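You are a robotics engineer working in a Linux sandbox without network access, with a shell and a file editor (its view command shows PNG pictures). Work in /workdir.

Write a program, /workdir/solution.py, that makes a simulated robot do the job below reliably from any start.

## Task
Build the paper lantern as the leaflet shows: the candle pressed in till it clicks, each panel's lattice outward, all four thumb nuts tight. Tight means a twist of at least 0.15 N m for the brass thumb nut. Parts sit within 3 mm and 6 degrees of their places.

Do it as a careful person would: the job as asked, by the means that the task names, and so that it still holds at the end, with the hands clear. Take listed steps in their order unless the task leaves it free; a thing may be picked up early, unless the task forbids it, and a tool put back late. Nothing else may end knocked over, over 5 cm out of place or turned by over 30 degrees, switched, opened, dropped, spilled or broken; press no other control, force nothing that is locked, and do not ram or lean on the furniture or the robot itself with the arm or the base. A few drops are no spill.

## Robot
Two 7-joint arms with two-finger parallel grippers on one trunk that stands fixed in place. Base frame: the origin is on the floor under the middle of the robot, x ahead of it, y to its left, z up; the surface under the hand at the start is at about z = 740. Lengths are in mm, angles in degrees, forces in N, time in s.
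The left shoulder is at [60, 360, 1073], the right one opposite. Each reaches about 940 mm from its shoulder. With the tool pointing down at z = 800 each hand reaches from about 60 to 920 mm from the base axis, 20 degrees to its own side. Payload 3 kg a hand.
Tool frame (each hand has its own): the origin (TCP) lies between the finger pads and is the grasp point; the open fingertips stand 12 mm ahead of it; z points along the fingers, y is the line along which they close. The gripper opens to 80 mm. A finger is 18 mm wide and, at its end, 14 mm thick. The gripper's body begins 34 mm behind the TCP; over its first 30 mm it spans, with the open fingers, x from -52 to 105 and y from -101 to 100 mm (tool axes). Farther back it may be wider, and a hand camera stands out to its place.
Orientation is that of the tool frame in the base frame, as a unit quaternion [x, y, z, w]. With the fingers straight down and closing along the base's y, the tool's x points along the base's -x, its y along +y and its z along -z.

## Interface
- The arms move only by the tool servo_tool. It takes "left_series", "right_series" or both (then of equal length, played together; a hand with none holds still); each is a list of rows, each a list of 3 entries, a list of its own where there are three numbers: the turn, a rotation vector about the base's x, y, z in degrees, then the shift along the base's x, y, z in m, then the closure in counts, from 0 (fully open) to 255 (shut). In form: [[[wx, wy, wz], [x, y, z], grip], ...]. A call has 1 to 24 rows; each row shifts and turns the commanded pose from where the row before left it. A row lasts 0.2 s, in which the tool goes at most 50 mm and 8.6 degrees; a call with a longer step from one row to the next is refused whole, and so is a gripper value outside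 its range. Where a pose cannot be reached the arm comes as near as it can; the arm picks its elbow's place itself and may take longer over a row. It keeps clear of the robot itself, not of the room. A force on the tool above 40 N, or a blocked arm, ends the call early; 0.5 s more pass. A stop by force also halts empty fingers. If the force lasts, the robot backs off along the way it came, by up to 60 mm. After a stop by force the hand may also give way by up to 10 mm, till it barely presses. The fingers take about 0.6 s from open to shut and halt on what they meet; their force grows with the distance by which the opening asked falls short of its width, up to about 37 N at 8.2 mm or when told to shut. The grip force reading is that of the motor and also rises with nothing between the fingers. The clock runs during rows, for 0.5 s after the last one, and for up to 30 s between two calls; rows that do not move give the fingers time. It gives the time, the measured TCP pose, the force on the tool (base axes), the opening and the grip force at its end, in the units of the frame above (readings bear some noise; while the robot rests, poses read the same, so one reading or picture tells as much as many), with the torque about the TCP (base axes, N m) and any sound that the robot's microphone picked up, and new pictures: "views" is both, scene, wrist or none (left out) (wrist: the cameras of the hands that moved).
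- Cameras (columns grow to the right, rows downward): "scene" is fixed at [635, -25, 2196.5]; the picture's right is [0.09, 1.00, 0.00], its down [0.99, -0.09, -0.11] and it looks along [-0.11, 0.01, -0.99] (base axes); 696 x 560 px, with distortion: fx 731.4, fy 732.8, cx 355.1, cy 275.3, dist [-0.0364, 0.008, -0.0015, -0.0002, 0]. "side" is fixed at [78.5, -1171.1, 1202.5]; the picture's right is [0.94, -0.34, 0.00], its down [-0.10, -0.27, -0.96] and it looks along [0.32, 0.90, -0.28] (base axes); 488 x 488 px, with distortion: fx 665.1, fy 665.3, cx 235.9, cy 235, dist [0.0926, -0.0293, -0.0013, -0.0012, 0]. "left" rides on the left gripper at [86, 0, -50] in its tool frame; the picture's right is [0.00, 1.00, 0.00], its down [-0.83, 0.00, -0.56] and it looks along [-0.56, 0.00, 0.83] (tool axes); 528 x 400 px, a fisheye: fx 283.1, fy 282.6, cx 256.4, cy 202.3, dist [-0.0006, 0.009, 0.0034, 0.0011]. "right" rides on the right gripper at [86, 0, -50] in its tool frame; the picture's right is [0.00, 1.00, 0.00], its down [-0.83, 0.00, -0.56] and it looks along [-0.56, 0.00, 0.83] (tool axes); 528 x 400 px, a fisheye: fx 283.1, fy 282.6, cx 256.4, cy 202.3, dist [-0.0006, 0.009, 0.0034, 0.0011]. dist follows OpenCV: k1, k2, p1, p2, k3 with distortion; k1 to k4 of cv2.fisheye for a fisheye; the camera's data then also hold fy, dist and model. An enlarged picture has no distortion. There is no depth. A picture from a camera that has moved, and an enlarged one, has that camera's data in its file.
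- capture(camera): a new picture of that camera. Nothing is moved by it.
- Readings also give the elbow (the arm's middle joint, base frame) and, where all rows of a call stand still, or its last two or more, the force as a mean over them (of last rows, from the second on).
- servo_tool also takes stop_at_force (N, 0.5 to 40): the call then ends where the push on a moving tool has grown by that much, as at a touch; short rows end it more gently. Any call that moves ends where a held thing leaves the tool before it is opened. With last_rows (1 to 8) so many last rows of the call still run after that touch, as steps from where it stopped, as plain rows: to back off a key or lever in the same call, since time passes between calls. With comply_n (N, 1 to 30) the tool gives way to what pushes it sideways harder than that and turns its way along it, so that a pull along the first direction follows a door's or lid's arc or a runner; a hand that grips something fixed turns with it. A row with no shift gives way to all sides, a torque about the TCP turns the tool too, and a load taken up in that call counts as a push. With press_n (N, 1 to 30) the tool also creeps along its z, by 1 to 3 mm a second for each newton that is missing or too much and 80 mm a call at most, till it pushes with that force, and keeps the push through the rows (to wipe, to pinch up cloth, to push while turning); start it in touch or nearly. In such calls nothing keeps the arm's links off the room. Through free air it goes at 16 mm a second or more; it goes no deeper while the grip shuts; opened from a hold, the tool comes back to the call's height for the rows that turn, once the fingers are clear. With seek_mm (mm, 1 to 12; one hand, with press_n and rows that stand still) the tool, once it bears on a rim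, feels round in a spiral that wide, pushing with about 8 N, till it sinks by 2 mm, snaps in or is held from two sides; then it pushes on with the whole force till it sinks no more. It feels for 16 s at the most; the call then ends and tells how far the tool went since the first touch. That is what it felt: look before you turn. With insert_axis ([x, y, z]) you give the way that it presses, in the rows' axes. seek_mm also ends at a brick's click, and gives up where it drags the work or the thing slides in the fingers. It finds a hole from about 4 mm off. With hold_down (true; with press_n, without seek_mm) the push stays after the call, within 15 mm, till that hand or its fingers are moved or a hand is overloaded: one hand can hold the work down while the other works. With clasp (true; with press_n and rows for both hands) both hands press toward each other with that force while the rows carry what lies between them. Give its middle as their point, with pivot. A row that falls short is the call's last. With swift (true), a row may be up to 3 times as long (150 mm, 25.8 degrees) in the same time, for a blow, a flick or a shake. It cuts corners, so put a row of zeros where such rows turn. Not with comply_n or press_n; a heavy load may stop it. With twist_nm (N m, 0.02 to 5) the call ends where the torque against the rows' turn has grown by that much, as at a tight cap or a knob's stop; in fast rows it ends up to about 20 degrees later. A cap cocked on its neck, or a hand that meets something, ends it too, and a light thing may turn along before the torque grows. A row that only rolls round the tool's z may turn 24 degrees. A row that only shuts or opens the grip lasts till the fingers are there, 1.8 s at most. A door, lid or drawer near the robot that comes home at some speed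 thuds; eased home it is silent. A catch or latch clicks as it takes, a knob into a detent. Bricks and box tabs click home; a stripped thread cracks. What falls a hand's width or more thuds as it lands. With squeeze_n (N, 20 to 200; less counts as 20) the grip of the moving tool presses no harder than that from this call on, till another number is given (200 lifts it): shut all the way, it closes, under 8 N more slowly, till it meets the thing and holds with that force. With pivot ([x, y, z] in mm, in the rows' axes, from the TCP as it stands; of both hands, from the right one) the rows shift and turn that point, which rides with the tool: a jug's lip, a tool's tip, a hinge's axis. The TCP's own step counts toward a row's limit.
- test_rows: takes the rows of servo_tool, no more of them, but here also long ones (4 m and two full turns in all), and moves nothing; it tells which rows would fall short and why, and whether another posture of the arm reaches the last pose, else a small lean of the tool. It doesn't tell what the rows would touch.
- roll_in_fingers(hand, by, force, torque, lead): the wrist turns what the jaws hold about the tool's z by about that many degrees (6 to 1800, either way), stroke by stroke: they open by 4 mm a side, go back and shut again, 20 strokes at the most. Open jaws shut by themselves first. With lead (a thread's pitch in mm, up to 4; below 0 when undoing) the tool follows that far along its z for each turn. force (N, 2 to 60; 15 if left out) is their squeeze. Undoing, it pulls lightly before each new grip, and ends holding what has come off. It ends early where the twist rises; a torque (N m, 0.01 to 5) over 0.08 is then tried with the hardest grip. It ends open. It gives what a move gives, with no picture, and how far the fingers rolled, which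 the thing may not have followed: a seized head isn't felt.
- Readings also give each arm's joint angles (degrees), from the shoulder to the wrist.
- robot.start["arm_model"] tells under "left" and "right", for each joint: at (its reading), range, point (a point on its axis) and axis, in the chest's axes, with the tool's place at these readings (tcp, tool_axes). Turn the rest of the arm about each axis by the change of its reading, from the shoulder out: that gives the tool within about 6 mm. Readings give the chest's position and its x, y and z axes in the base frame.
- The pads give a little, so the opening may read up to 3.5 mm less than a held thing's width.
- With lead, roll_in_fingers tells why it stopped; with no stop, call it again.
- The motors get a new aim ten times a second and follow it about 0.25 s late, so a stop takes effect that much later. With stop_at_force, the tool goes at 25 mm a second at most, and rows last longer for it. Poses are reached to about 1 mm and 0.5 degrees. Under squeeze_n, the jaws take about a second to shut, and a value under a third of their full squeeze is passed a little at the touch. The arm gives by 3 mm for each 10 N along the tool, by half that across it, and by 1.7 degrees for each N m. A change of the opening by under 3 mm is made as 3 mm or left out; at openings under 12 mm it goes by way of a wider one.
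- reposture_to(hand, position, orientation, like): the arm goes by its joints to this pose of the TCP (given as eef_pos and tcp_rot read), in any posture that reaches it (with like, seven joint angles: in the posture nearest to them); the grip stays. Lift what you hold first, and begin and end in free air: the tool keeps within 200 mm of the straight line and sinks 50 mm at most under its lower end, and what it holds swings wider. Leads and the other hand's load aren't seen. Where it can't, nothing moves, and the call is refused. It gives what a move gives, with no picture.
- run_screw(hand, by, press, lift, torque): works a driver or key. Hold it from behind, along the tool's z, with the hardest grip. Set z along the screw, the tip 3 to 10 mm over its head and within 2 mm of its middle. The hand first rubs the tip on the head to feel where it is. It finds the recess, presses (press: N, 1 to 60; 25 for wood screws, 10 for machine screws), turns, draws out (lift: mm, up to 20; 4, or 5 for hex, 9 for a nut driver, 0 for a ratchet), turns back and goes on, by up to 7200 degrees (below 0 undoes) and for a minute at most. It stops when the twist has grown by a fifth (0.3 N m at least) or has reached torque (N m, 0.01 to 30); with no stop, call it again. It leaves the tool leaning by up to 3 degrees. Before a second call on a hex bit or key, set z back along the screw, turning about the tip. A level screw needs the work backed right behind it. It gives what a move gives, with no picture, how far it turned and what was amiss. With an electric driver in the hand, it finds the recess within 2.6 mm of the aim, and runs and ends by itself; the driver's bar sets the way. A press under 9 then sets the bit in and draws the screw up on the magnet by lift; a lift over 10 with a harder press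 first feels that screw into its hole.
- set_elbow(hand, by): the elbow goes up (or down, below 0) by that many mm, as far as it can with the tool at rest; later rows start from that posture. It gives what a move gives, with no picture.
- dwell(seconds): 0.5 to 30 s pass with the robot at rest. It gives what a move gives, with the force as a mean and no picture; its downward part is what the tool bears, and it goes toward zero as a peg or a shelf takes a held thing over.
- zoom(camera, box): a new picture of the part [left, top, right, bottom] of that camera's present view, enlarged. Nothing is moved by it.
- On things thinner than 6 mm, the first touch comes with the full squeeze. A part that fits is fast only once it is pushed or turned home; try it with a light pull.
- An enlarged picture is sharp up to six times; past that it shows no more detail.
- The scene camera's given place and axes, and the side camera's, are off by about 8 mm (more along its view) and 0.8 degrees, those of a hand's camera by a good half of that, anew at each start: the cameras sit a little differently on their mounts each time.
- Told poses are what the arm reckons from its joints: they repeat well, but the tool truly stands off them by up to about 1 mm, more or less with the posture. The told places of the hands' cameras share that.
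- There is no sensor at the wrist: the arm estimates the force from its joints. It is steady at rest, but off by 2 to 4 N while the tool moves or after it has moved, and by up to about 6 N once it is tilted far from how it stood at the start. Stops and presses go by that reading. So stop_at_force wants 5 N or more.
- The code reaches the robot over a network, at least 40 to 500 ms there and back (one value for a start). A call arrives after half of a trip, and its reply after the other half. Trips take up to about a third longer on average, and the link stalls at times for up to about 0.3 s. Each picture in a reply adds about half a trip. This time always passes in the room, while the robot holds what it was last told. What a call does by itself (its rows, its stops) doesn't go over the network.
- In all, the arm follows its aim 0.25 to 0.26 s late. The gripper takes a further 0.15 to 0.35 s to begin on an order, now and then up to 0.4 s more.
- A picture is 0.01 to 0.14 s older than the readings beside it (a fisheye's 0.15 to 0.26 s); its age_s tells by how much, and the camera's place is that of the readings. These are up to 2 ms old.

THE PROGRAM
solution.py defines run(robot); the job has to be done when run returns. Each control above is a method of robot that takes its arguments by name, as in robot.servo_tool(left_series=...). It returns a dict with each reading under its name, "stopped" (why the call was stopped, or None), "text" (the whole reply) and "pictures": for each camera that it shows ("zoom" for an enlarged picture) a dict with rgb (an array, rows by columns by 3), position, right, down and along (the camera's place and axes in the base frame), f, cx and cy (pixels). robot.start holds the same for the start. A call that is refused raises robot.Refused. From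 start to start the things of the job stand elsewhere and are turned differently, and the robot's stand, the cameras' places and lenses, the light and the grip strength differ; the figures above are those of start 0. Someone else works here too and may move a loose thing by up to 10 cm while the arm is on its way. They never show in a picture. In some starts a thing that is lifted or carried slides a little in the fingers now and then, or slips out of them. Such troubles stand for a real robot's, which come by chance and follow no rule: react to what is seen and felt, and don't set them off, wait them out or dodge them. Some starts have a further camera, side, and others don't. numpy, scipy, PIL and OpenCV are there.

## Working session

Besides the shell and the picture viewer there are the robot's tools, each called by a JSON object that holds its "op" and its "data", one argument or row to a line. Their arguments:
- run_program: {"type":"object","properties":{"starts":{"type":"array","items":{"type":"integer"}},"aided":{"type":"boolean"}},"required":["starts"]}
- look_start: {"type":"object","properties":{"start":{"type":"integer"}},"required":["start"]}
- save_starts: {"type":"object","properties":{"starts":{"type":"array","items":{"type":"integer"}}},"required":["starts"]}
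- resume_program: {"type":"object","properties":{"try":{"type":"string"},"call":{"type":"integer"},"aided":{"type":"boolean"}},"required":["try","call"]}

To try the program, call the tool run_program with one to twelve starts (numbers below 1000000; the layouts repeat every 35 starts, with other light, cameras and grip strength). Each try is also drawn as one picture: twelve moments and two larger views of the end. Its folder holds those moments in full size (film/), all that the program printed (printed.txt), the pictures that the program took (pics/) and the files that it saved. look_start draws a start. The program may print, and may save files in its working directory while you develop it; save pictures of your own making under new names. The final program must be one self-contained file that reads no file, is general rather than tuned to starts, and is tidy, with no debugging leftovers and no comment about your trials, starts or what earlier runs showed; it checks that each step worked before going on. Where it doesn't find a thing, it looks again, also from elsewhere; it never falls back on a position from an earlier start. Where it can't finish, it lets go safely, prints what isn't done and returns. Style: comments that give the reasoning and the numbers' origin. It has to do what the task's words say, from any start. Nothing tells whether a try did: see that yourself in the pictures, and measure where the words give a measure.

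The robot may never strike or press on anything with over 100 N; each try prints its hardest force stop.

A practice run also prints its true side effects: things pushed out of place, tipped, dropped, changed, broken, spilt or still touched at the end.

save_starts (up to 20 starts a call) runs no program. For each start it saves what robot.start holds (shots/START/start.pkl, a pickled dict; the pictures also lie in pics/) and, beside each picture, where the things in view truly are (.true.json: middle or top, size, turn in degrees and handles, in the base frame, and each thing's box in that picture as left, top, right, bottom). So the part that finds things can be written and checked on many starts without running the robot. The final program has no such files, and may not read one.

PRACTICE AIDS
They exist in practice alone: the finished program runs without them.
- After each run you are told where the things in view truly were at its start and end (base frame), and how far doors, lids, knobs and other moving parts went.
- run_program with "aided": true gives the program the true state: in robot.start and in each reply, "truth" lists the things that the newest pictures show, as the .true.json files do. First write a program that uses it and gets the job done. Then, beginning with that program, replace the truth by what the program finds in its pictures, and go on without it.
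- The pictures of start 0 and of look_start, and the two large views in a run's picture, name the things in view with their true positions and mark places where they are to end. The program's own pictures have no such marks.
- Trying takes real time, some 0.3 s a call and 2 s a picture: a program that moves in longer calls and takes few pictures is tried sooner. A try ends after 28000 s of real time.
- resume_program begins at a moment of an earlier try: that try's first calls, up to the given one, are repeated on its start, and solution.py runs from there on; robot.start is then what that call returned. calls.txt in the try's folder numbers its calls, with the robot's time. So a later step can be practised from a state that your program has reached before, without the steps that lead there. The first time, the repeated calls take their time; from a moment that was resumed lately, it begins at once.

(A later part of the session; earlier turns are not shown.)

```bash
cd /workdir; cat src/c_*.py
```

```text
# ---------------------------------------------------------------------------------------------
# Finding things by their colours
# ---------------------------------------------------------------------------------------------

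CELL = 5.0
GRID = np.stack(np.meshgrid(np.arange(200, 1150, CELL), np.arange(-800, 800, CELL), indexing="ij"), -1)


def grid_at(height):
    return np.concatenate([GRID, np.full((*GRID.shape[:2], 1), height)], -1)


def cell_at(points):
    index = np.round((points[..., :2] - GRID[0, 0]) / CELL).clip(0, np.array(GRID.shape[:2]) - 1)
    return tuple(index.astype(int).T)


def material_map(views, things, material, height):
    """For each cell of the table: the views' summed chances of that material at that height,
    and how many views show the cell past the known things."""
    total, count = np.zeros(GRID.shape[:2]), np.zeros(GRID.shape[:2])
    for view in views:
        rows, columns, shown = view.look_up(grid_at(height), view.uncovered(things))
        total += view.materials[rows, columns, material] * shown
        count += shown
    return total, count


def appearance(view, group):
    """Sample points of the group as this view would see it, and of the table right around it:
    their places, materials and weights. Small patches weigh more than their area."""
    origin = view.camera[:3, 3]
    corners = np.concatenate([thing.corners() for thing in group])
    shadow = origin + (corners - origin) * ((origin[2] - TABLE) / np.maximum(origin[2] - corners[:, 2:], 20))
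    askew = pose(yaw=yaw_of(group[0].pose) + 17)   # so that no row of samples runs along an edge
    shadow = apply(inverse(askew), shadow)
    low, high = shadow.min(0) - 10, shadow.max(0) + 10
    step = np.sqrt(np.prod((high - low)[:2]) / 900)
    x, y = np.meshgrid(np.arange(low[0], high[0], step), np.arange(low[1], high[1], step))
    spots = apply(askew, np.c_[x.ravel(), y.ravel(), np.full(x.size, TABLE)])
    rays = unit(spots - origin)
    material, reach = cast(origin, rays, group)
    hit = np.isfinite(reach)
    used = ndimage.binary_dilation(hit.reshape(x.shape), iterations=max(2, int(7 / step))).ravel()
    spots[hit] = origin + rays[hit] * reach[hit, None]
    weights = np.bincount(material[used])[material[used]] ** -0.5
    return spots[used], material[used], weights / weights.sum()


def match(views, masks, group, shifts):
    """How well the group, shifted over the table by each of these, suits the views: 0 to 1."""
    total, seen = 0.05, 0.15   # a place that no view shows scores a third
    for view, uncovered in zip(views, masks):
        points, material, weights = appearance(view, group)
        rows, columns, shown = view.look_up(points + shifts[:, None], uncovered)
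        total = total + (view.materials[rows, columns, material] * shown) @ weights
        seen = seen + shown @ weights
    return total / seen


def settle_on(views, masks, group, radius, symmetry):
    """Moves the group to its best match within that radius, in ever finer steps; gives the score."""
    thing = group[0]
    turns = np.arange(-symmetry / 2, symmetry / 2, 15.0) if symmetry else [0]
    for step in (radius / 4, radius / 10, min(radius / 24, 1.5)):
        span = np.arange(-4, 5) * step if step > radius / 5 else np.arange(-2, 3) * step
        shifts = np.array([(x, y, 0) for x in span for y in span])
        middle, start, best = pose(*thing.corners().mean(0)), thing.pose, (-1, None)
        for turn in turns:
            thing.pose = middle @ pose(yaw=turn) @ inverse(middle) @ start
            scores = match(views, masks, group, shifts)
            if scores.max() > best[0]:
                best = scores.max(), pose(*shifts[scores.argmax()]) @ thing.pose
        thing.pose = best[1]
        if symmetry:
            turns = np.arange(-2, 3) * (turns[1] - turns[0]) / 3
    return best[0]


# Per kind: the material that gives it away and that material's height over the table, the size
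# of the patch, and the turn after which the thing looks the same (0: any).
CLUES = {
    "post stand": (PALE, 28, 100, 90), "panel stand": (PALE, 26, 130, 180), "base": (DARK, 30, 130, 90),
    "frame": (DARK, 14, 150, 90), "candle": (WHITE, 25, 35, 180), "nut": (BRASS, 13, 20, 0),
    "post": (WOOD, 15, 50, 180), "panel": (WHITE, 4, 100, 180),
}


def search(views, group, others, where):
    """Moves the group to where it suits the views best among these cells; gives the score."""
    thing = group[0]
    material, height, size, symmetry = CLUES[thing.kind]
    total, count = material_map(views, others, material, TABLE + height)
    green, green_count = material_map(views, others, GREEN, TABLE)
    # A likely place has much of the material, and table all around it.
    green = (green + 0.07) / (green_count + 0.1)
    inner, outer = int(1.6 * size / CELL), int(1.6 * size / CELL) + 6
    ring = ((outer ** 2 * ndimage.uniform_filter(green, outer) - inner ** 2 * ndimage.uniform_filter(green, inner))
            / (outer ** 2 - inner ** 2))
    promise = ndimage.uniform_filter(total / (count + 0.1), int(size / CELL)) * ring ** 2 * where
    masks = [view.uncovered(others) for view in views]
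    start, best = thing.pose, (0.0, thing.pose)
    middle = thing.corners().mean(0)
    for _ in range(8):
        if promise.max() < 0.02 or best[0] > 0.75:
            break
        spot = GRID[np.unravel_index(promise.argmax(), promise.shape)]
        promise[np.linalg.norm(GRID - spot, axis=-1) < 0.6 * size] = 0
        thing.pose = pose(*(spot - middle[:2])) @ start
        score = settle_on(views, masks, group, 0.45 * size, symmetry)
        score *= (np.sqrt(ring.clip(0)) * where)[cell_at(thing.middle())]
        if score > best[0]:
            best = score, thing.pose
    thing.pose = best[1]
    return best[0]


# ---------------------------------------------------------------------------------------------
# Measuring things by their edges
# ---------------------------------------------------------------------------------------------

PROFILE = np.arange(-15, 16)


def find_edges(view, points, tangents, things, span):
    """For the model's edge points that this view shows between two materials: their indices,
    their directions across the edge in the picture, pixels per mm, and where the picture has
    such an edge within span mm (with a weight, 0 where it has none)."""
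    origin = view.camera[:3, 3]
    index = np.flatnonzero(view.shows(view.project(points)))
    across = np.cross(tangents[index], unit(points[index] - origin))
    slanted = np.linalg.norm(across, axis=1) > 0.15
    index, across = index[slanted], unit(across[slanted])
    first, first_reach = view.cast(points[index] - 0.04 * across, things)
    second, second_reach = view.cast(points[index] + 0.04 * across, things)
    nearest = np.minimum(first_reach, second_reach) - np.linalg.norm(points[index] - origin, axis=1)
    usable = (first != second) & (first != HAND) & (second != HAND) & (np.abs(nearest) < 4.0)
    index, across, first, second = index[usable], across[usable], first[usable], second[usable]
    if not len(index):
        return None
    pixels = view.project(points[index])
    along = unit(view.project(points[index] + 0.5 * tangents[index]) - pixels)
    normal = view.project(points[index] + across) - pixels
    normal -= along * (normal * along).sum(1, keepdims=True)
    scale = np.linalg.norm(normal, axis=1)
    normal = unit(normal)
    step = np.maximum(span * scale / 12, 0.8)
    line = pixels[:, None] + normal[:, None] * (step[:, None] * PROFILE)[..., None]
    colours = np.mean([view.colours(line + k * along[:, None]) for k in (-2, -1, 0, 1, 2)], axis=0)
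    # An edge is a peak of the colour's change, with the first material before it and the second after.
    change = np.linalg.norm(colours[:, 2:] - colours[:, :-2], axis=2)
    odds = np.log(likelihoods(colours) + 0.3)
    rows = np.arange(len(index))
    verdict = odds[rows, :, first] - odds[rows, :, second]
    plausible = np.clip((verdict[:, :-6] - verdict[:, 6:]) / 3 - 0.2, 0, 1)
    before, peak, after = change[:, 1:-3], change[:, 2:-2], change[:, 3:-1]
    offsets = step[:, None] * PROFILE[3:-3]
    nearness = np.exp(-0.5 * (offsets / np.maximum(0.7 * span * scale, 1.5)[:, None]) ** 2)
    merit = np.sqrt(peak) * plausible * nearness * (peak >= before) * (peak > after) * (peak > 5)
    merit *= view.shows(line[:, :-6]) & view.shows(line[:, 6:])
    best = merit.argmax(1)
    before, peak, after = before[rows, best], peak[rows, best], after[rows, best]
    found = offsets[rows, best] + step * 0.5 * (after - before) / np.maximum(2 * peak - before - after, 1e-3)
    weight = (merit[rows, best] > 0.3) * plausible[rows, best] * np.minimum(peak / 20, 1)
    return index, normal, scale, pixels + normal * (found * (weight > 0))[:, None], weight


def fit(views, unknowns, things, span, parts=None):
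    """Moves things till their edges lie on those in the views; gives each part's share that do.

    unknowns: for each thing to move, how far it may be off along and about the axes of its own
    frame, or of a pose given as a third entry. things: all that may hide them or lie behind them.
    parts: the things whose edges count, if not the unknowns.
    """
    parts = parts or [unknown[0] for unknown in unknowns]
    things = list({id(thing): thing for thing in [*parts, *things]}.values())
    owner = np.concatenate([np.full(len(part.edge_points), k) for k, part in enumerate(parts)])
    movers = [(thing, thing.place, inverse(thing.pose) @ about[0] if about else np.eye(4))
              for thing, _, *about in unknowns]
    freedom = np.concatenate([unknown[1] for unknown in unknowns]).astype(float)
    basis = np.diag(freedom)[freedom > 0]
    change = np.zeros(len(basis))

    def move(amounts):
        for (thing, start, about), (x, y, z, roll, pitch, yaw) in zip(movers, (amounts @ basis).reshape(-1, 6)):
            thing.place = start @ about @ pose(x, y, z, yaw, pitch, roll) @ inverse(about)
        return np.concatenate([apply(part.pose, part.edge_points) for part in parts])

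    def misses(amounts):
        points = move(amounts)
        return np.concatenate([((view.project(points[index]) - target) * normal).sum(1) / scale
                               for view, (index, normal, scale, target, _) in seen])

    for span in np.geomspace(span, 0.5, max(2, int(np.log2(span) + 3))):
        points = move(change)
        tangents = np.concatenate([part.edge_tangents @ part.pose[:3, :3].T for part in parts])
        seen = [(view, find_edges(view, points, tangents, things, span)) for view in views]
        seen = [(view, edges) for view, edges in seen if edges is not None]
        if not seen:
            return np.zeros(len(parts))
        index, scale, weight = (np.concatenate([edges[k] for _, edges in seen]) for k in (0, 2, 4))
        noise = np.hypot(0.1, 0.4 / scale)
        for _ in range(4):
            miss = misses(change)
            slope = np.stack([(misses(change + 0.01 * e) - miss) / 0.01 for e in np.eye(len(basis))], 1)
            trust = weight / noise ** 2 / (1 + (miss / np.hypot(1.5 * noise, span / 4)) ** 2) ** 2
            # Neighbouring samples err alike, so a part's count as no more than 40 for each view.
            trust *= np.minimum(1, 40 * len(seen) / np.bincount(owner[index])[owner[index]])
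            change -= np.linalg.solve(slope.T @ (trust[:, None] * slope) + np.eye(len(basis)),
                                      slope.T @ (trust * miss) + change)
    agree = (weight > 0) & (np.abs(misses(change)) < 0.3 + 2.5 * noise)
    return np.bincount(owner[index], agree, len(parts)) / np.maximum(np.bincount(owner[index], None, len(parts)), 8)


# ---------------------------------------------------------------------------------------------
# Which way round a part is
# ---------------------------------------------------------------------------------------------


def brightness(view, points, things):
    """The picture's log brightness at these points, nan where something hides them."""
    pixels = view.project(points)
    hidden = view.cast(points, things)[1] < np.linalg.norm(points - view.camera[:3, 3], axis=1) - 0.5
    return np.where(view.shows(pixels) & ~hidden, np.log(view.colours(pixels[None])[0].mean(1) + 4), np.nan)


def contrast(view, frame, marks, flank, things):
    """How much these marks differ from what lies flank mm to either side of them, along the frame's
    y; for the marks that the view shows."""
    left, middle, right = (brightness(view, apply(frame, np.add(marks, [0, side * flank, 0])), things)
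                           for side in (-1, 0, 1))
    contrasts = np.minimum(np.abs(middle - left), np.abs(middle - right))
    return contrasts[np.isfinite(contrasts)]


def groove_turn(views, post, things):
    """The turn that brings the model's grooves onto the post's, or None if the views don't tell.
    A groove shows as a dark strip in a face and as a dark notch in the top; plain wood varies by
    a few percent. Of two opposite faces just one has a groove."""
    notch = [(x, y, POST_LENGTH) for x in (6.5, 7.5, 8.5) for y in (-1, 0, 1)]
    strip = [(10, y, z) for z in range(30, 125, 10) for y in (-1, 1)]
    evidence = np.zeros(4)
    for side in range(4):
        for view in views:
            for marks in (notch, strip):
                contrasts = contrast(view, post.pose @ pose(yaw=90 * side), marks, 6.5, things)
                if len(contrasts) > 5:
                    evidence[side] += np.clip(np.median(contrasts) / 0.15 - 1, -1, 1)
    x, y = evidence[:2] - evidence[2:]
    return None if min(abs(x), abs(y)) < 0.6 else np.degrees(np.arctan2(np.sign(y), np.sign(x))) - 45


def wick_turn(views, candle, things):
    """0 if the lying candle's wick is where the model has it, 180 if at the other end, else None.
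    It is a pale stub, 5 mm long, against the table."""
    evidence = np.zeros(2)
    for end, (face, outward) in enumerate(((CANDLE_LENGTH, 1), (0, -1))):
        for view in views:
            lines = [contrast(view, candle.pose, [(0, y, face + outward * z) for z in (2.5, 3, 3.5, 4)], 3, things)
                     for y in np.arange(-1.5, 1.6, 0.5)]
            evidence[end] = max([evidence[end]] + [np.median(line) for line in lines if len(line) > 1])
    return None if evidence.max() < 0.1 + 2 * evidence.min() else 180 * evidence.argmax()


def lattice_turn(views, panel, things):
    """0 if the panel's lattice is where the model has it, 180 if on the other face, else None.
    The lattice has a border of dark wood; the paper covers the other face all over."""
    evidence = 0.0
    for side in (-1, 1):
        border = apply(panel.pose, [(x, 2.25 * side, PANEL_HEIGHT - 4) for x in range(-45, 46, 5)])
        for view in views:
            shown = np.isfinite(brightness(view, border, things))
            if shown.sum() > 8 and abs(unit(view.camera[:3, 3] - border[9]) @ panel.pose[:3, 1]) > 0.25:
                red, green, _ = np.median(view.colours(view.project(border[shown])[None])[0], axis=0) + 4
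                # Paper in deep shade is dark too, but not reddish.
                evidence -= side * np.clip(min(np.log(110 / green) / 0.3, (np.log(red / green) - 0.1) / 0.08), -1, 1)
    return None if abs(evidence) < 0.6 else 180 * (evidence < 0)
```

```bash
cd /workdir; cat src/d_*.py src/e_*.py
```

```text
# ---------------------------------------------------------------------------------------------
# An arm
# ---------------------------------------------------------------------------------------------

UPPER_ARM, FOREARM = 327.0, 393.0   # from the arm's model
EASY_STRETCH, FULL_STRETCH = 708.0, 716.5   # straight, they make 719
STRIDE = 35.0                       # a row may go 50 mm and 8.6 degrees


class Setback(Exception):
    """A step did not work out; it may be tried again."""


def between(start, end, share):
    result = np.eye(4)
    result[:3, :3] = Rotation.from_rotvec(turn_between(start, end) * share, degrees=True).as_matrix() @ start[:3, :3]
    result[:3, 3] = start[:3, 3] + (end[:3, 3] - start[:3, 3]) * share
    return result


def line(start, end, step=STRIDE):
    """The poses on the straight way, one for each row."""
    count = int(max(np.linalg.norm(end[:3, 3] - start[:3, 3]) / step, np.linalg.norm(turn_between(start, end)) / 8)) + 1
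    return [between(start, end, (k + 1) / count) for k in range(count)]


class Arm:
    def __init__(self, robot, name):
        self.robot, self.name = robot, name
        self.side = 1 if name == "left" else -1
        self.shoulder = np.array([60.0, 360.0 * self.side, 1073.0])
        self.hand = Thing("hand", np.eye(4), solids=[])      # holds what the fingers hold
        self.mount = Thing("camera", MOUNT, solids=[])
        self.balance = self.lens = None
        self.own_view = self.tips = None                     # a picture of the fingertips, and their model
        self.closure = 0
        self.longest = EASY_STRETCH
        self.read(robot.start)
        # Rows count from the pose last commanded, and the joints stick by up to 0.5 mm short of
        # that, so the commanded pose is kept apart from the measured one.
        self.aim = self.hand.pose

    def read(self, reply):
        measured = pose(*reply[self.name + "_eef_pos"])
        measured[:3, :3] = Rotation.from_quat(reply[self.name + "_tcp_rot"]).as_matrix()
        self.hand.pose = measured
        self.opening = reply[self.name + "_opening"]
        self.force = np.array(reply[self.name + "_ft_force"])
        self.torque = np.array(reply[self.name + "_ft_torque"])
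        self.reply = reply

    def rows(self, path, start):
        return {self.name + "_series": [
            [turn_between(a, b).tolist(), ((b[:3, 3] - a[:3, 3]) / 1000).tolist(), self.closure]
            for a, b in zip([start, *path], path)]}

    def follow(self, path, **options):
        """Goes through these poses; gives why it was stopped, or None."""
        for first in range(0, len(path), 24):
            part = path[first:first + 24]
            self.read(self.robot.servo_tool(**self.rows(part, self.aim), **options))
            if self.reply["stopped"]:
                self.aim = self.hand.pose
                return self.reply["stopped"]
            self.aim = part[-1]
        return None

    def move(self, target, step=STRIDE, **options):
        return self.follow(line(self.aim, target, step), **options)

    def travel(self, path):
        """Along a way that is meant to be free, till the arm is at rest."""
        stopped = self.follow([*path, path[-1]])
        if stopped:
            raise Setback(f"the {self.name} arm was stopped on its way: {stopped}")
        if np.linalg.norm(self.hand.pose[:3, 3] - self.aim[:3, 3]) > 8:
            self.aim = self.hand.pose
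            raise Setback(f"the {self.name} arm fell short of its goal")

    def steer_to(self, target, point=(0, 0, 0), tolerance=0.35):
        """Brings a point that rides with the tool over its place at the target pose. The joints
        stick short of their aim, so the aim is shifted by most of what is still missing."""
        lag = self.aim[:3, 3] - self.hand.pose[:3, 3]
        aim = pose(*lag) @ target
        for _ in range(6):
            stopped = self.follow([*line(self.aim, aim, 10), aim])
            if stopped:
                raise Setback(f"the {self.name} arm was stopped while it lined up: {stopped}")
            miss = apply(target, point) - apply(self.hand.pose, point)
            if np.linalg.norm(miss[:2]) < tolerance:
                break
            aim = pose(*0.7 * miss.clip(-3, 3)) @ aim

    def sink_to(self, target, force):
        """Straight down to the target's height or till it pushes with that force; gives how far
        over the target it ended."""
        self.move(raised(self.aim, target[2, 3] - self.hand.pose[2, 3]), 5, stop_at_force=force)
        return self.hand.pose[2, 3] - target[2, 3]

    def open_to(self, width, **options):
        self.closure = int(round(255 * (1 - width / 80)))
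        self.follow([self.aim], **options)

    def roll(self, by, torque):
        """Turns a nut down its thread of 1 mm; gives why that ended early, if it did. The fingers end open."""
        self.read(self.robot.roll_in_fingers(hand=self.name, by=by, force=15, torque=torque, lead=1.0))
        self.aim, self.closure = self.hand.pose, int(255 * (1 - self.opening / 80))
        return self.reply["stopped"] or ""

    def mean_torque(self):
        """About the vertical. A single reading is off by some 0.07 N m."""
        return np.mean([self.robot.dwell(seconds=0.5)[self.name + "_ft_torque"][2] for _ in range(6)])

    def outward(self, T):
        return unit(T[:2, 3] - self.shoulder[:2])

    def heading(self, T):
        return np.degrees(np.arctan2(*self.outward(T)[::-1]))

    def wrist_turn(self, T):
        """About what the last joint reads at this pose: the tool's yaw against the arm's heading."""
        return (self.side * (tool_yaw(T) - self.heading(T)) + 225) % 360 - 225

    def wrist(self, T):
        """It lies 207 mm behind the TCP and from there 88 mm across the tool, toward the shoulder."""
        behind = T[:3, 3] - 207 * T[:3, 2]
        inward = self.shoulder - behind
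        return behind + 88 * unit(inward - (inward @ T[:3, 2]) * T[:3, 2])

    def stretch(self, T):
        return np.linalg.norm(self.wrist(T) - self.shoulder)

    def reaches(self, T):
        """The last joint turns from -209 to 119 degrees; some of that is spared."""
        return 230 < self.stretch(T) < self.longest + 1 and -198 < self.wrist_turn(T) < 108

    def pulled_in(self, T):
        """The pose moved toward the shoulder as far as it takes to be in reach."""
        return pose(*-1.1 * max(self.stretch(T) - self.longest + 2, 0) * self.outward(T)) @ T

    def forearm(self, T):
        """From the wrist toward the elbow, which is taken to stand lower than it does."""
        wrist = self.wrist(T)
        span, back = np.linalg.norm(self.shoulder - wrist), unit(self.shoulder - wrist)
        rise = 0.7 * np.arccos(min(1.0, (FOREARM ** 2 + span ** 2 - UPPER_ARM ** 2) / (2 * FOREARM * span)))
        return wrist, np.cos(rise) * back + np.sin(rise) * unit(np.array([0, 0, 1]) - back[2] * back)

    def across(self, start, end, bulge):
        """A way that turns the last joint within its range and bulges by this much (x, y)."""
        turn = self.side * (self.wrist_turn(end) - self.wrist_turn(start)) + self.heading(end) - self.heading(start)
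        unturned = turned(end, -turn)
        count = 1 + int(max((np.linalg.norm(end[:3, 3] - start[:3, 3]) + 3 * np.linalg.norm(bulge)) / STRIDE,
                            (abs(turn) + np.linalg.norm(turn_between(start, unturned))) / 8))
        way = []
        for share in np.arange(1, count + 1) / count:
            T = turned(between(start, unturned, share), turn * share)
            way.append(pose(*bulge * np.sin(np.pi * share)) @ T)
        return way

    def lookout(self, point, turn, height, short=86.0):
        """The upright tool at this wrist turn and height, its camera that far short of the point."""
        yaw = self.heading(pose(*point)) + self.side * turn
        return self.pulled_in(pose(*point[:2], height, yaw) @ tool(MOUNT[0, 3] - short, 0, 0))

    def would_follow(self, path):
        """The robot's own word on a way. It takes 24 rows, 4 m and two turns, so it is told every
        few poses, of the first 85 at the most."""
        path = path[:85][::-4][::-1]
        return not any("fall short" in key for key in self.robot.test_rows(**self.rows(path, self.aim)))

    def view(self, picture):
        if self.balance is None:
            self.balance, self.lens = colour_balance(picture), Lens(picture)
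        view = View(picture, self.mount, self.balance, hand_solids(self.opening))
        self.hand.pose = view.tool   # the camera's data tell it with more digits
        return view

    def look(self):
        return self.view(self.robot.capture(camera=self.name)["pictures"][self.name])

    def zoom(self, points, margin=8):
        """An enlarged picture of these points, or the wide one if they fill most of it."""
        lens = self.lens
        pixels = lens.project(apply(inverse(self.hand.pose @ self.mount.pose), points))
        pixels = np.clip(pixels, 0, lens.size)
        half = np.maximum(np.ptp(pixels, axis=0) / 2 + margin, 36)
        if (half > 0.42 * lens.size).any():
            return self.look()
        middle = np.clip((pixels.min(0) + pixels.max(0)) / 2, half, lens.size - half)
        part = [int(v) for v in (*(middle - half), *(middle + half))]
        return self.view(self.robot.zoom(camera=self.name, box=part)["pictures"]["zoom"])
# ---------------------------------------------------------------------------------------------
# Choosing grips and ways
# ---------------------------------------------------------------------------------------------

CLEAR_HEIGHT = 948.0   # the lantern with a nut standing on a stud reaches up to 939


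def hand_boxes(opening):
    """The hand as boxes in the tool frame (x, |y| and z, each from and to), as measured in
    pictures. All but the fingers carry a margin of 4 mm."""
    inner = opening / 2
    return np.array([
        [-9.5, 9.5, inner, inner + 15, -5, 10.5], [-6, 6, inner, inner + 15, 10, 12],   # fingertips
        [-11, 11, inner, inner + 19, -10, -5], [-12, 12, inner, inner + 28, -34, -10],  # fingers
        [-30, 30, 0, 105, -110, -33],                                                   # body
        [70, 99, 0, 17, -110, -47], [28, 113, 0, 17, -110, -67],                        # camera
        [-57, -28, 0, 34, -110, -41],                                                   # plug
        [-68, 68, 0, 68, -270, -106]])                                                  # wrist


def box_gaps(points, boxes):
    """From the nearest of these points to the nearest of these boxes; 0 inside."""
    outside = np.maximum(boxes[:, None, 0::2] - points, points - boxes[:, None, 1::2]).clip(0)
    return np.sqrt((outside ** 2).sum(-1).min(initial=1e6))


def room(arm, T, opening, obstacles):
    """How far the hand and the forearm keep off the obstacles at this pose; 0 if they touch them
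    or the table."""
    boxes = hand_boxes(opening)
    extremes = np.stack([boxes[:, 0:2], boxes[:, [3, 3]] * [-1, 1], boxes[:, 4:6]], 1) * T[2, :3, None]
    lowest = T[2, 3] + extremes.min(2).sum(1).min()
    if lowest < TABLE + 1:
        return 0.0
    obstacles = obstacles[obstacles[:, 2] > lowest - 25]
    wrist, toward_elbow = arm.forearm(T)
    along = np.clip((obstacles - wrist) @ toward_elbow, 0, FOREARM)
    forearm = np.linalg.norm(obstacles - wrist - np.outer(along, toward_elbow), axis=1).min(initial=1e3) - 75
    local = apply(inverse(T), obstacles[np.linalg.norm(obstacles - T[:3, 3], axis=1) < 300])
    local[:, 1] = np.abs(local[:, 1])
    return max(0.0, min(forearm, box_gaps(local, boxes)))


def column_room(arm, T, opening, obstacles, straight=25):
    """The least room on the way up from this pose, whose first part has to be straight."""
    if not (arm.reaches(T) and arm.reaches(raised(T, straight))):
        return 0.0
    least = np.inf
    for height in (0, 15, 35, 60, 90, 130, 180):
        least = min(least, room(arm, arm.pulled_in(raised(T, height)), opening, obstacles))
        if least == 0:
            break
    return least


def load_room(load, T, obstacles):
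    """How far the box around a thing keeps off the obstacles when the thing is at this pose."""
    corners = np.concatenate([solid.corners for solid in load.solids])
    near = obstacles[np.linalg.norm(obstacles - T[:3, 3], axis=1) < 200]
    return box_gaps(apply(inverse(T), near), np.c_[corners.min(0), corners.max(0)].reshape(1, 6))


def route(arm, start, goal, opening, obstacles, load=None, grip=None):
    """A clear way up, across and down, or None. load: what is held, with the tool at grip in its frame."""
    hang, floors = 35.0, [CLEAR_HEIGHT]
    if load is not None:
        corners = apply(inverse(load.pose @ grip), load.corners())
        hang = max(12.0, *(T[2, 3] - apply(T, corners)[:, 2].min() for T in (start, goal)))
        floors = [TABLE + 45, TABLE + 110, CLEAR_HEIGHT]   # what is carried low cannot fall far
    inward = -arm.outward(between(start, goal, 0.5))
    aside = unit(goal[:2, 3] - start[:2, 3])[::-1] * [1, -1]
    for floor in floors:
        up, over = (raised(T, max(floor + hang - T[2, 3], 0)) for T in (start, goal))
        rising, sinking = (line(a, b) if a[2, 3] != b[2, 3] else [] for a, b in ((start, up), (over, goal)))
        margin = 0 if floor == CLEAR_HEIGHT else 12
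        for bulge in (0 * inward, 70 * inward, 60 * aside, -60 * aside, 150 * inward):
            middle = arm.across(up, over, bulge)
            way = [arm.pulled_in(T) for T in rising + middle + sinking]
            margins = [0] * len(rising) + [margin] * len(middle) + [0] * len(sinking)
            if all(room(arm, T, opening, obstacles) > least
                   and (load is None or load_room(load, T @ inverse(grip), obstacles) > 2 + least)
                   for T, least in zip(way, margins)):
                return way
    return None


class Grip:
    """A tool pose in a part's frame, the part's width there, and what speaks against this grip."""

    def __init__(self, place, width, cost):
        self.place, self.width, self.cost = place, width, cost
        self.opening = width + 14


def grips(width, places, yaws, leans, frame=np.eye(4)):
    """Leaning, and gripping off the first place, are for where nothing else reaches."""
    return [Grip(frame @ tool(*place, yaw, lean), width, abs(lean) / 8 + np.linalg.norm(np.subtract(place, places[0])) / 25)
            for place in places for yaw in yaws for lean in leans]


def both_ways(*angles):
    return [0] + [sign * angle for angle in angles for sign in (-1, 1)]


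ALL_ROUND = range(0, 360, 15)
LYING = pose(z=18, pitch=90) @ pose(z=-CANDLE_LENGTH / 2)   # the candle on its side, seen from the table
# The fingertips stand 12 mm ahead of the TCP: these heights keep them 3 mm off what lies below.
GRIPS = {
    "base": [grip for lean in both_ways(10, 20)   # by the cup, which is so low that all its height is needed
             for grip in grips(44, [(0, 0, BASE_TOP + 12.5 + abs(lean) / 8)], ALL_ROUND, [lean])],
    "post": grips(20, [(0, 0, POST_LENGTH - 8)], (0, 90, 180, 270), both_ways(8, 16, 24, 32, 40)),
    # The camera has to look past the panel's end, to see its lower corner.
    "panel": [grip for grip in grips(4.5, [(x, 0, PANEL_HEIGHT - 7) for x in both_ways(15, 30)], (0, 180),
                                     both_ways(8, 16, 24, 32)) if abs((grip.place @ MOUNT)[0, 3]) > 70],
    "frame": [grip for side in (0, 90, 180, 270) for grip in
              grips(26, [(x, 62, 15.5) for x in both_ways(20)], (0, 180), both_ways(10, 20), pose(yaw=side))],
    "nut": grips(23, [(0, 0, 15)], ALL_ROUND, [0]),   # upright, as it is to be turned about the tool's axis
    # Taken at a slant while it lies, the candle comes upright at the opposite slant.
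    "candle": [Grip(tool(-1, 0, 35, 0, lean), 36, abs(lean - 45) / 8) for lean in (45, 40, 50)],
}
# For merely moving a part to a better place. Beside the posts the hand may have room only along
# the candle; it is then taken by its ends, above the wick.
ANY_GRIPS = {
    "nut": grips(23, [(0, 0, 16)], ALL_ROUND, both_ways(10, 20, 30) + [-42]),
    "candle": [Grip(inverse(LYING) @ pose(x, 0, 18, roll=roll) @ tool(0, 0, 0, yaw, lean) @ pose(z=-1 - abs(roll) / 6),
                    36, abs(lean) / 8 + abs(x) / 8 + abs(roll) / 5)
               for x in both_ways(17) for roll in both_ways(12, 24) for yaw in (0, 180) for lean in both_ways(15, 30, 42)]
    + [Grip(inverse(LYING) @ pose(z=18) @ tool(0, 0, 0, yaw, lean) @ pose(z=-15.5), CANDLE_LENGTH, 3 + abs(lean) / 8)
       for yaw in (90, 270) for lean in both_ways(15, 30, 42)],
    "frame": GRIPS["frame"],
}
# Heights over its seat at which a part is lined up: just over where it first meets anything.
# A panel has to pass the studs' tips first, then the tops of the grooves.
LINE_UP = {"candle": (22,), "post": (24,), "panel": (158, 134), "frame": (27,), "nut": (13,)}


class Seat(Thing):
    """Where a part is to go, in the lantern, a stand or on the table, and what speaks against this place."""

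    def __init__(self, place, holder=None, cost=0.0):
        super().__init__("seat", place, holder, [])
        self.cost = cost
        self.in_lantern = holder is not None and holder.kind == "base"

    def heights(self, kind):
        return LINE_UP[kind] if self.in_lantern else (25,)


def plans_for(arm, thing, choices, seats, obstacles):
    """Ways (cost, grip, seat) in which this arm can take the thing and set it down."""
    plans = []
    for grip in sorted(choices, key=lambda grip: grip.cost):
        if plans and grip.cost > min(plan[0] for plan in plans):
            break
        start = thing.pose @ grip.place
        start_room = column_room(arm, start, grip.opening, obstacles)
        for seat in seats if start_room > 0 else []:
            end = seat.pose @ grip.place
            end_room = column_room(arm, end, grip.opening, obstacles, seat.heights(thing.kind)[0])
            if end_room > 0:
                # Room counts most; then a short way for the last joint, well within its range.
                turns = np.array([arm.wrist_turn(start), arm.wrist_turn(end)])
                plans.append((grip.cost + seat.cost + 5 / (1 + start_room) + 5 / (1 + end_room)
                              + np.ptp(turns) / 300 + np.abs(turns + 30).sum() / 400, grip, seat))
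    return plans
```

```bash
cd /workdir; cat src/f_*.py
```

```text
# ---------------------------------------------------------------------------------------------
# What is where on the table
# ---------------------------------------------------------------------------------------------

ON_TABLE = (5, 5, 0.4, 0, 0, 4)   # a single picture tells heights less well than the arm does
# How far a part may be off its place in what holds it, along and about its own axes.
PLAY = {"post": (0.5, 0.5, 0, 0.5, 0.5, 2), "panel": (2, 0.5, 0, 2, 0, 1), "frame": (1, 1, 0, 0, 0, 1),
        "candle": (1, 1, 0, 1, 1, 0), "nut": (0.5, 0.5, 0, 0, 0, 0)}
SEEN = 0.55   # the share of its edges that a part shows where it truly is; a wrong place gives 0.3 or less


class Bench:
    """The parts, the room around them, and the arms' ways through it."""

    def __init__(self, robot):
        self.robot = robot
        self.arms = [Arm(robot, "right"), Arm(robot, "left")]
        self.things = []
        self.clutter = np.empty((0, 3))              # the surface of whatever else stands on the table
        self.table = np.ones(GRID.shape[:2], bool)   # the cells that are bare, or bear one of the things
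        self.bare = self.table.copy()                # those that the overview shows as bare
        self.field = self.table.copy()               # the cells where the middle of a part may be
        self.overview = []
        self.base = None
        self.calibrated = self.surveyed = False

    def of_kind(self, kind):
        return [thing for thing in self.things if thing.kind == kind]

    def group(self, thing):
        return [thing] + [other for other in self.things if other.sits_in(thing)]

    def others(self, thing):
        return [other for other in self.things if other is not thing and not other.sits_in(thing)]

    def load(self, arm):
        return next((thing for thing in self.things if thing.holder is arm.hand), None)

    def obstacles(self, without=None):
        return np.concatenate([self.clutter] + [apply(thing.pose, solid.surface)
                                                for thing in self.others(without) for solid in thing.solids])

    # ---- Ways

    def go(self, arm, goal):
        if np.linalg.norm(goal[:3, 3] - arm.aim[:3, 3]) < 6 and np.linalg.norm(turn_between(goal, arm.aim)) < 4:
            return
        load = self.load(arm)
        grip = None if load is None else inverse(load.place)
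        opening = max(arm.opening, 80 * (1 - arm.closure / 255))
        way = route(arm, arm.aim, goal, opening, self.obstacles(arm.hand), load, grip)
        if way is None:
            raise Setback(f"the {arm.name} arm has no clear way")
        arm.travel(way)

    def park(self, arm):
        """High and off to its own side, out of the other arm's way and of its camera's sight."""
        self.go(arm, tool(400, 560 * arm.side, 1120))

    def use(self, arm):
        for other in self.arms:
            if other is not arm:
                self.park(other)
        return arm

    def nearest_arm(self, T):
        return min(self.arms, key=lambda arm: np.linalg.norm(T[:2, 3] - arm.shoulder[:2]))

    # ---- Looking around

    def look_around(self, shift=0):
        """Wide views of all the table from high up, each hand from its own side and the middle."""
        views = []
        for arm in self.arms:
            self.use(arm)
            for x, y in ((560, 290), (630, 50)):
                self.go(arm, tool(x - shift, (y + shift) * arm.side, 1200, lean=-20))
                views.append(arm.look())
        return views

    def chart(self, smallest):
        """Marks as clutter what the overview shows neither as table nor as a known thing, if it is
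        this wide. Its height isn't seen: it is taken to be 90 mm at its near edge and to rise from
        there as the leaflet does, at 60 degrees and to 280 mm. Gives the rest of the table's top."""
        green, shown = np.zeros(GRID.shape[:2]), np.zeros(GRID.shape[:2], bool)
        for view in self.overview:
            rows, columns, seen = view.look_up(grid_at(TABLE), view.uncovered(self.things))
            green, shown = np.maximum(green, view.materials[rows, columns, GREEN] * seen), shown | seen
        self.bare = bare = green > 0.5
        foreign = ndimage.binary_opening(shown & ~bare, np.ones([int(smallest / CELL)] * 2))
        near_things = np.min([self.gap_to(thing) for thing in self.things], 0) < 30
        patches = ndimage.label(ndimage.binary_opening(bare, np.ones((5, 5))))[0]
        top = np.argwhere(patches == 1 + np.bincount(patches.ravel(), minlength=2)[1:].argmax())
        top = self.filled(top) & ~foreign
        self.table = top & (shown | near_things)
        behind = np.cumsum(bare, 0) > 10   # not the floor before the table
        depth = np.arange(len(GRID))[:, None]
        depth = depth - np.maximum.accumulate(depth * ~foreign, 0)
        heights = (np.minimum(90 + 1.75 * CELL * depth, 280) * (foreign & behind))[::3, ::3]
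        inner = ndimage.minimum_filter(heights, 3)
        self.clutter = np.concatenate([grid_at(TABLE + z)[::3, ::3][(heights >= z) & (inner < z + 20)]
                                       for z in range(10, 290, 20)])
        return top

    @staticmethod
    def filled(cells):
        """The cells within the convex outline of these."""
        outline = cv2.convexHull(np.round(cells[:, ::-1]).astype(np.int32).copy())
        return cv2.fillConvexPoly(np.zeros(GRID.shape[:2], np.uint8), outline, 1) > 0

    def gap_to(self, thing):
        """From each cell to the thing's outline, as seen from above."""
        return ndimage.distance_transform_edt(~self.filled((thing.corners()[:, :2] - GRID[0, 0]) / CELL)) * CELL

    def survey(self):
        """Finds the large things, learns from the base how the cameras sit, then finds the rest."""
        self.things, self.field[:], self.calibrated = [], True, False
        self.overview = self.look_around()
        post_stand, panel_stand = Thing("post stand", pose(z=TABLE)), Thing("panel stand", pose(z=TABLE, yaw=-90))
        self.add(post_stand, *[Thing("post", pose(30 * i, 30 * j, 28), post_stand) for i, j in CORNERS])
        self.add(panel_stand, *[Thing("panel", pose(0, y, 8), panel_stand) for y in (-60, -20, 20, 60)])
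        self.base = self.add(Thing("base", pose(z=TABLE)))
        self.field = ndimage.binary_erosion(self.chart(75), iterations=4)
        for arm in self.arms[::-1]:
            self.view_fingertips(self.use(arm))
            self.calibrate(arm)
        self.calibrated = True
        for stand in (post_stand, panel_stand):
            if not self.measure(self.overview, stand, 10):
                self.find_again(self.use(self.nearest_arm(stand.pose)), stand)
        self.add(Thing("frame", pose(z=TABLE)))
        self.add(Thing("candle", pose(z=TABLE) @ LYING))
        for _ in range(4):   # a nut that the posts hide is looked for again when its turn comes
            nut = Thing("nut", pose(z=TABLE))
            if self.spot(self.overview, nut, self.field):
                self.things.append(nut)
        self.chart(20)
        self.surveyed = True

    def backdrop(self, T, points, cells, things):
        """The share of these points (tool frame) that a hand's camera sees against these cells."""
        origin = (T @ MOUNT)[:3, 3]
        rays = unit(apply(T, points) - origin)
        spots = origin + rays * ((TABLE - origin[2]) / rays[:, 2:])
        return (cells[cell_at(spots)] & (cast(origin, rays, things)[0] == GREEN)).mean()

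    def view_fingertips(self, arm):
        """A camera sits on its mount some 5 mm and half a degree off what is told. Its own
        fingertips show it where it is. The tool leans back to have the bare table behind them."""
        arm.open_to(70)
        around = [(9, side * y, z) for side in (-1, 1) for y in range(28, 58, 4) for z in range(-10, 22, 4)]
        places = [tool(x, y * arm.side, 1030, lean=-40) for x in range(350, 650, 40) for y in range(0, 500, 40)]
        places = [T for T in places if arm.reaches(T) and room(arm, T, 70, self.obstacles()) > 30]
        for _ in range(3):
            best = max(places, key=lambda T: self.backdrop(T, around, self.bare, self.things))
            places = [T for T in places if distance(T, best) > 70]
            self.go(arm, best)
            arm.mount.pose = MOUNT
            arm.own_view = view = arm.zoom(fingertips(arm.hand.pose, arm.opening).corners(), 20)
            arm.tips, view.screens = fingertips(view.tool, arm.opening), []
            if fit([view], [(arm.mount, (4, 4, 4, 0, 0, 1), np.eye(4))], [], 12, [arm.tips])[0] > 0.8:
                return
        raise Setback(f"the {arm.name} camera doesn't show its fingertips plainly")

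    def calibrate(self, arm):
        """Views of the base from all sides, from near and far, show how the camera is turned."""
        views = []
        for lookout in ((0, 1120, 200), (90, 985), (0, 985, 60), (-90, 985), (-180, 1050)):
            self.go(arm, arm.lookout(self.base.middle(), *lookout))
            views.append(arm.zoom(self.base.corners()))
        self.base.settle()
        before = arm.mount.pose
        turn, shift = (arm.mount, (0, 0, 0, 0.6, 0.6, 0.2), np.eye(4)), (arm.mount, (4, 4, 4, 0, 0, 0), np.eye(4))
        for span in (12, 2):
            agreement = [fit(views, [(self.base, (5, 5, 0, 0, 0, 3)), turn], self.things, span, [self.base])[0],
                         fit([arm.own_view], [shift], [], 2, [arm.tips])[0]]
        if min(agreement) < SEEN:
            arm.mount.pose = before
            raise Setback(f"the {arm.name} camera's views don't agree")

    # ---- Finding and measuring one thing

    def measure(self, views, thing, span=6, least=SEEN):
        """Fits the thing, and what it stands in, to the views; tells whether they show it there."""
        chain = [thing]
        while chain[-1].holder is not None:
            chain.append(chain[-1].holder)
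        root = chain.pop()
        if root.kind.endswith("stand"):   # the neighbours lean within their play too
            chain = self.group(root)[1:]
        before = [(part, part.place) for part in (root, *chain)]
        for part in (root, *chain):
            part.settle()
        unknowns = [(root, ON_TABLE, pose(*root.middle()))] + [(part, PLAY[part.kind]) for part in chain]
        parts = [thing] + [part for part in self.group(root) if part is not thing]
        found = fit(views, unknowns, self.things, span, parts)[0] > least
        root.settle()
        if not found:
            for part, place in before:
                part.place = place
        return found

    def spot(self, views, thing, where):
        """Searches these cells for a thing that stands on the table; tells whether it is there."""
        before = thing.pose
        for _ in range(3):
            if search(views, self.group(thing), self.others(thing), where) < 0.3:
                break
            if not self.calibrated or self.measure(views, thing, 8, SEEN + 0.1):
                return True
            where = where & (np.linalg.norm(GRID - thing.middle()[:2], axis=-1) > 40)
        thing.pose = before
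        return False

    def add(self, thing, *contents):
        """Finds a new thing in the overview, or else in views from elsewhere."""
        self.things += [thing, *contents]
        try:
            if not self.spot(self.overview, thing, self.field):
                self.find_anywhere(thing)
        except Setback:
            del self.things[self.things.index(thing):]
            raise
        return thing

    def find_anywhere(self, thing):
        for shift in (100, -40):
            if self.spot(self.look_around(shift), thing, self.field):
                return
        raise Setback(f"the {thing.kind} is not to be seen")

    def find_again(self, arm, thing):
        """For a thing that isn't where it was: someone may have moved it by up to 100 mm."""
        while thing.holder is not None:
            thing = thing.holder
        middle, views = thing.middle(), []
        near = self.field & (np.linalg.norm(GRID - middle[:2], axis=-1) < 160)
        for turn in (0, -70, 70):
            self.go(arm, arm.lookout(middle, turn, 1120))
            views.append(arm.look())
            if self.spot(views, thing, near):
                return
        if self.load(arm):
            raise Setback(f"the {thing.kind} is not where it was")
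        self.find_anywhere(thing)
```

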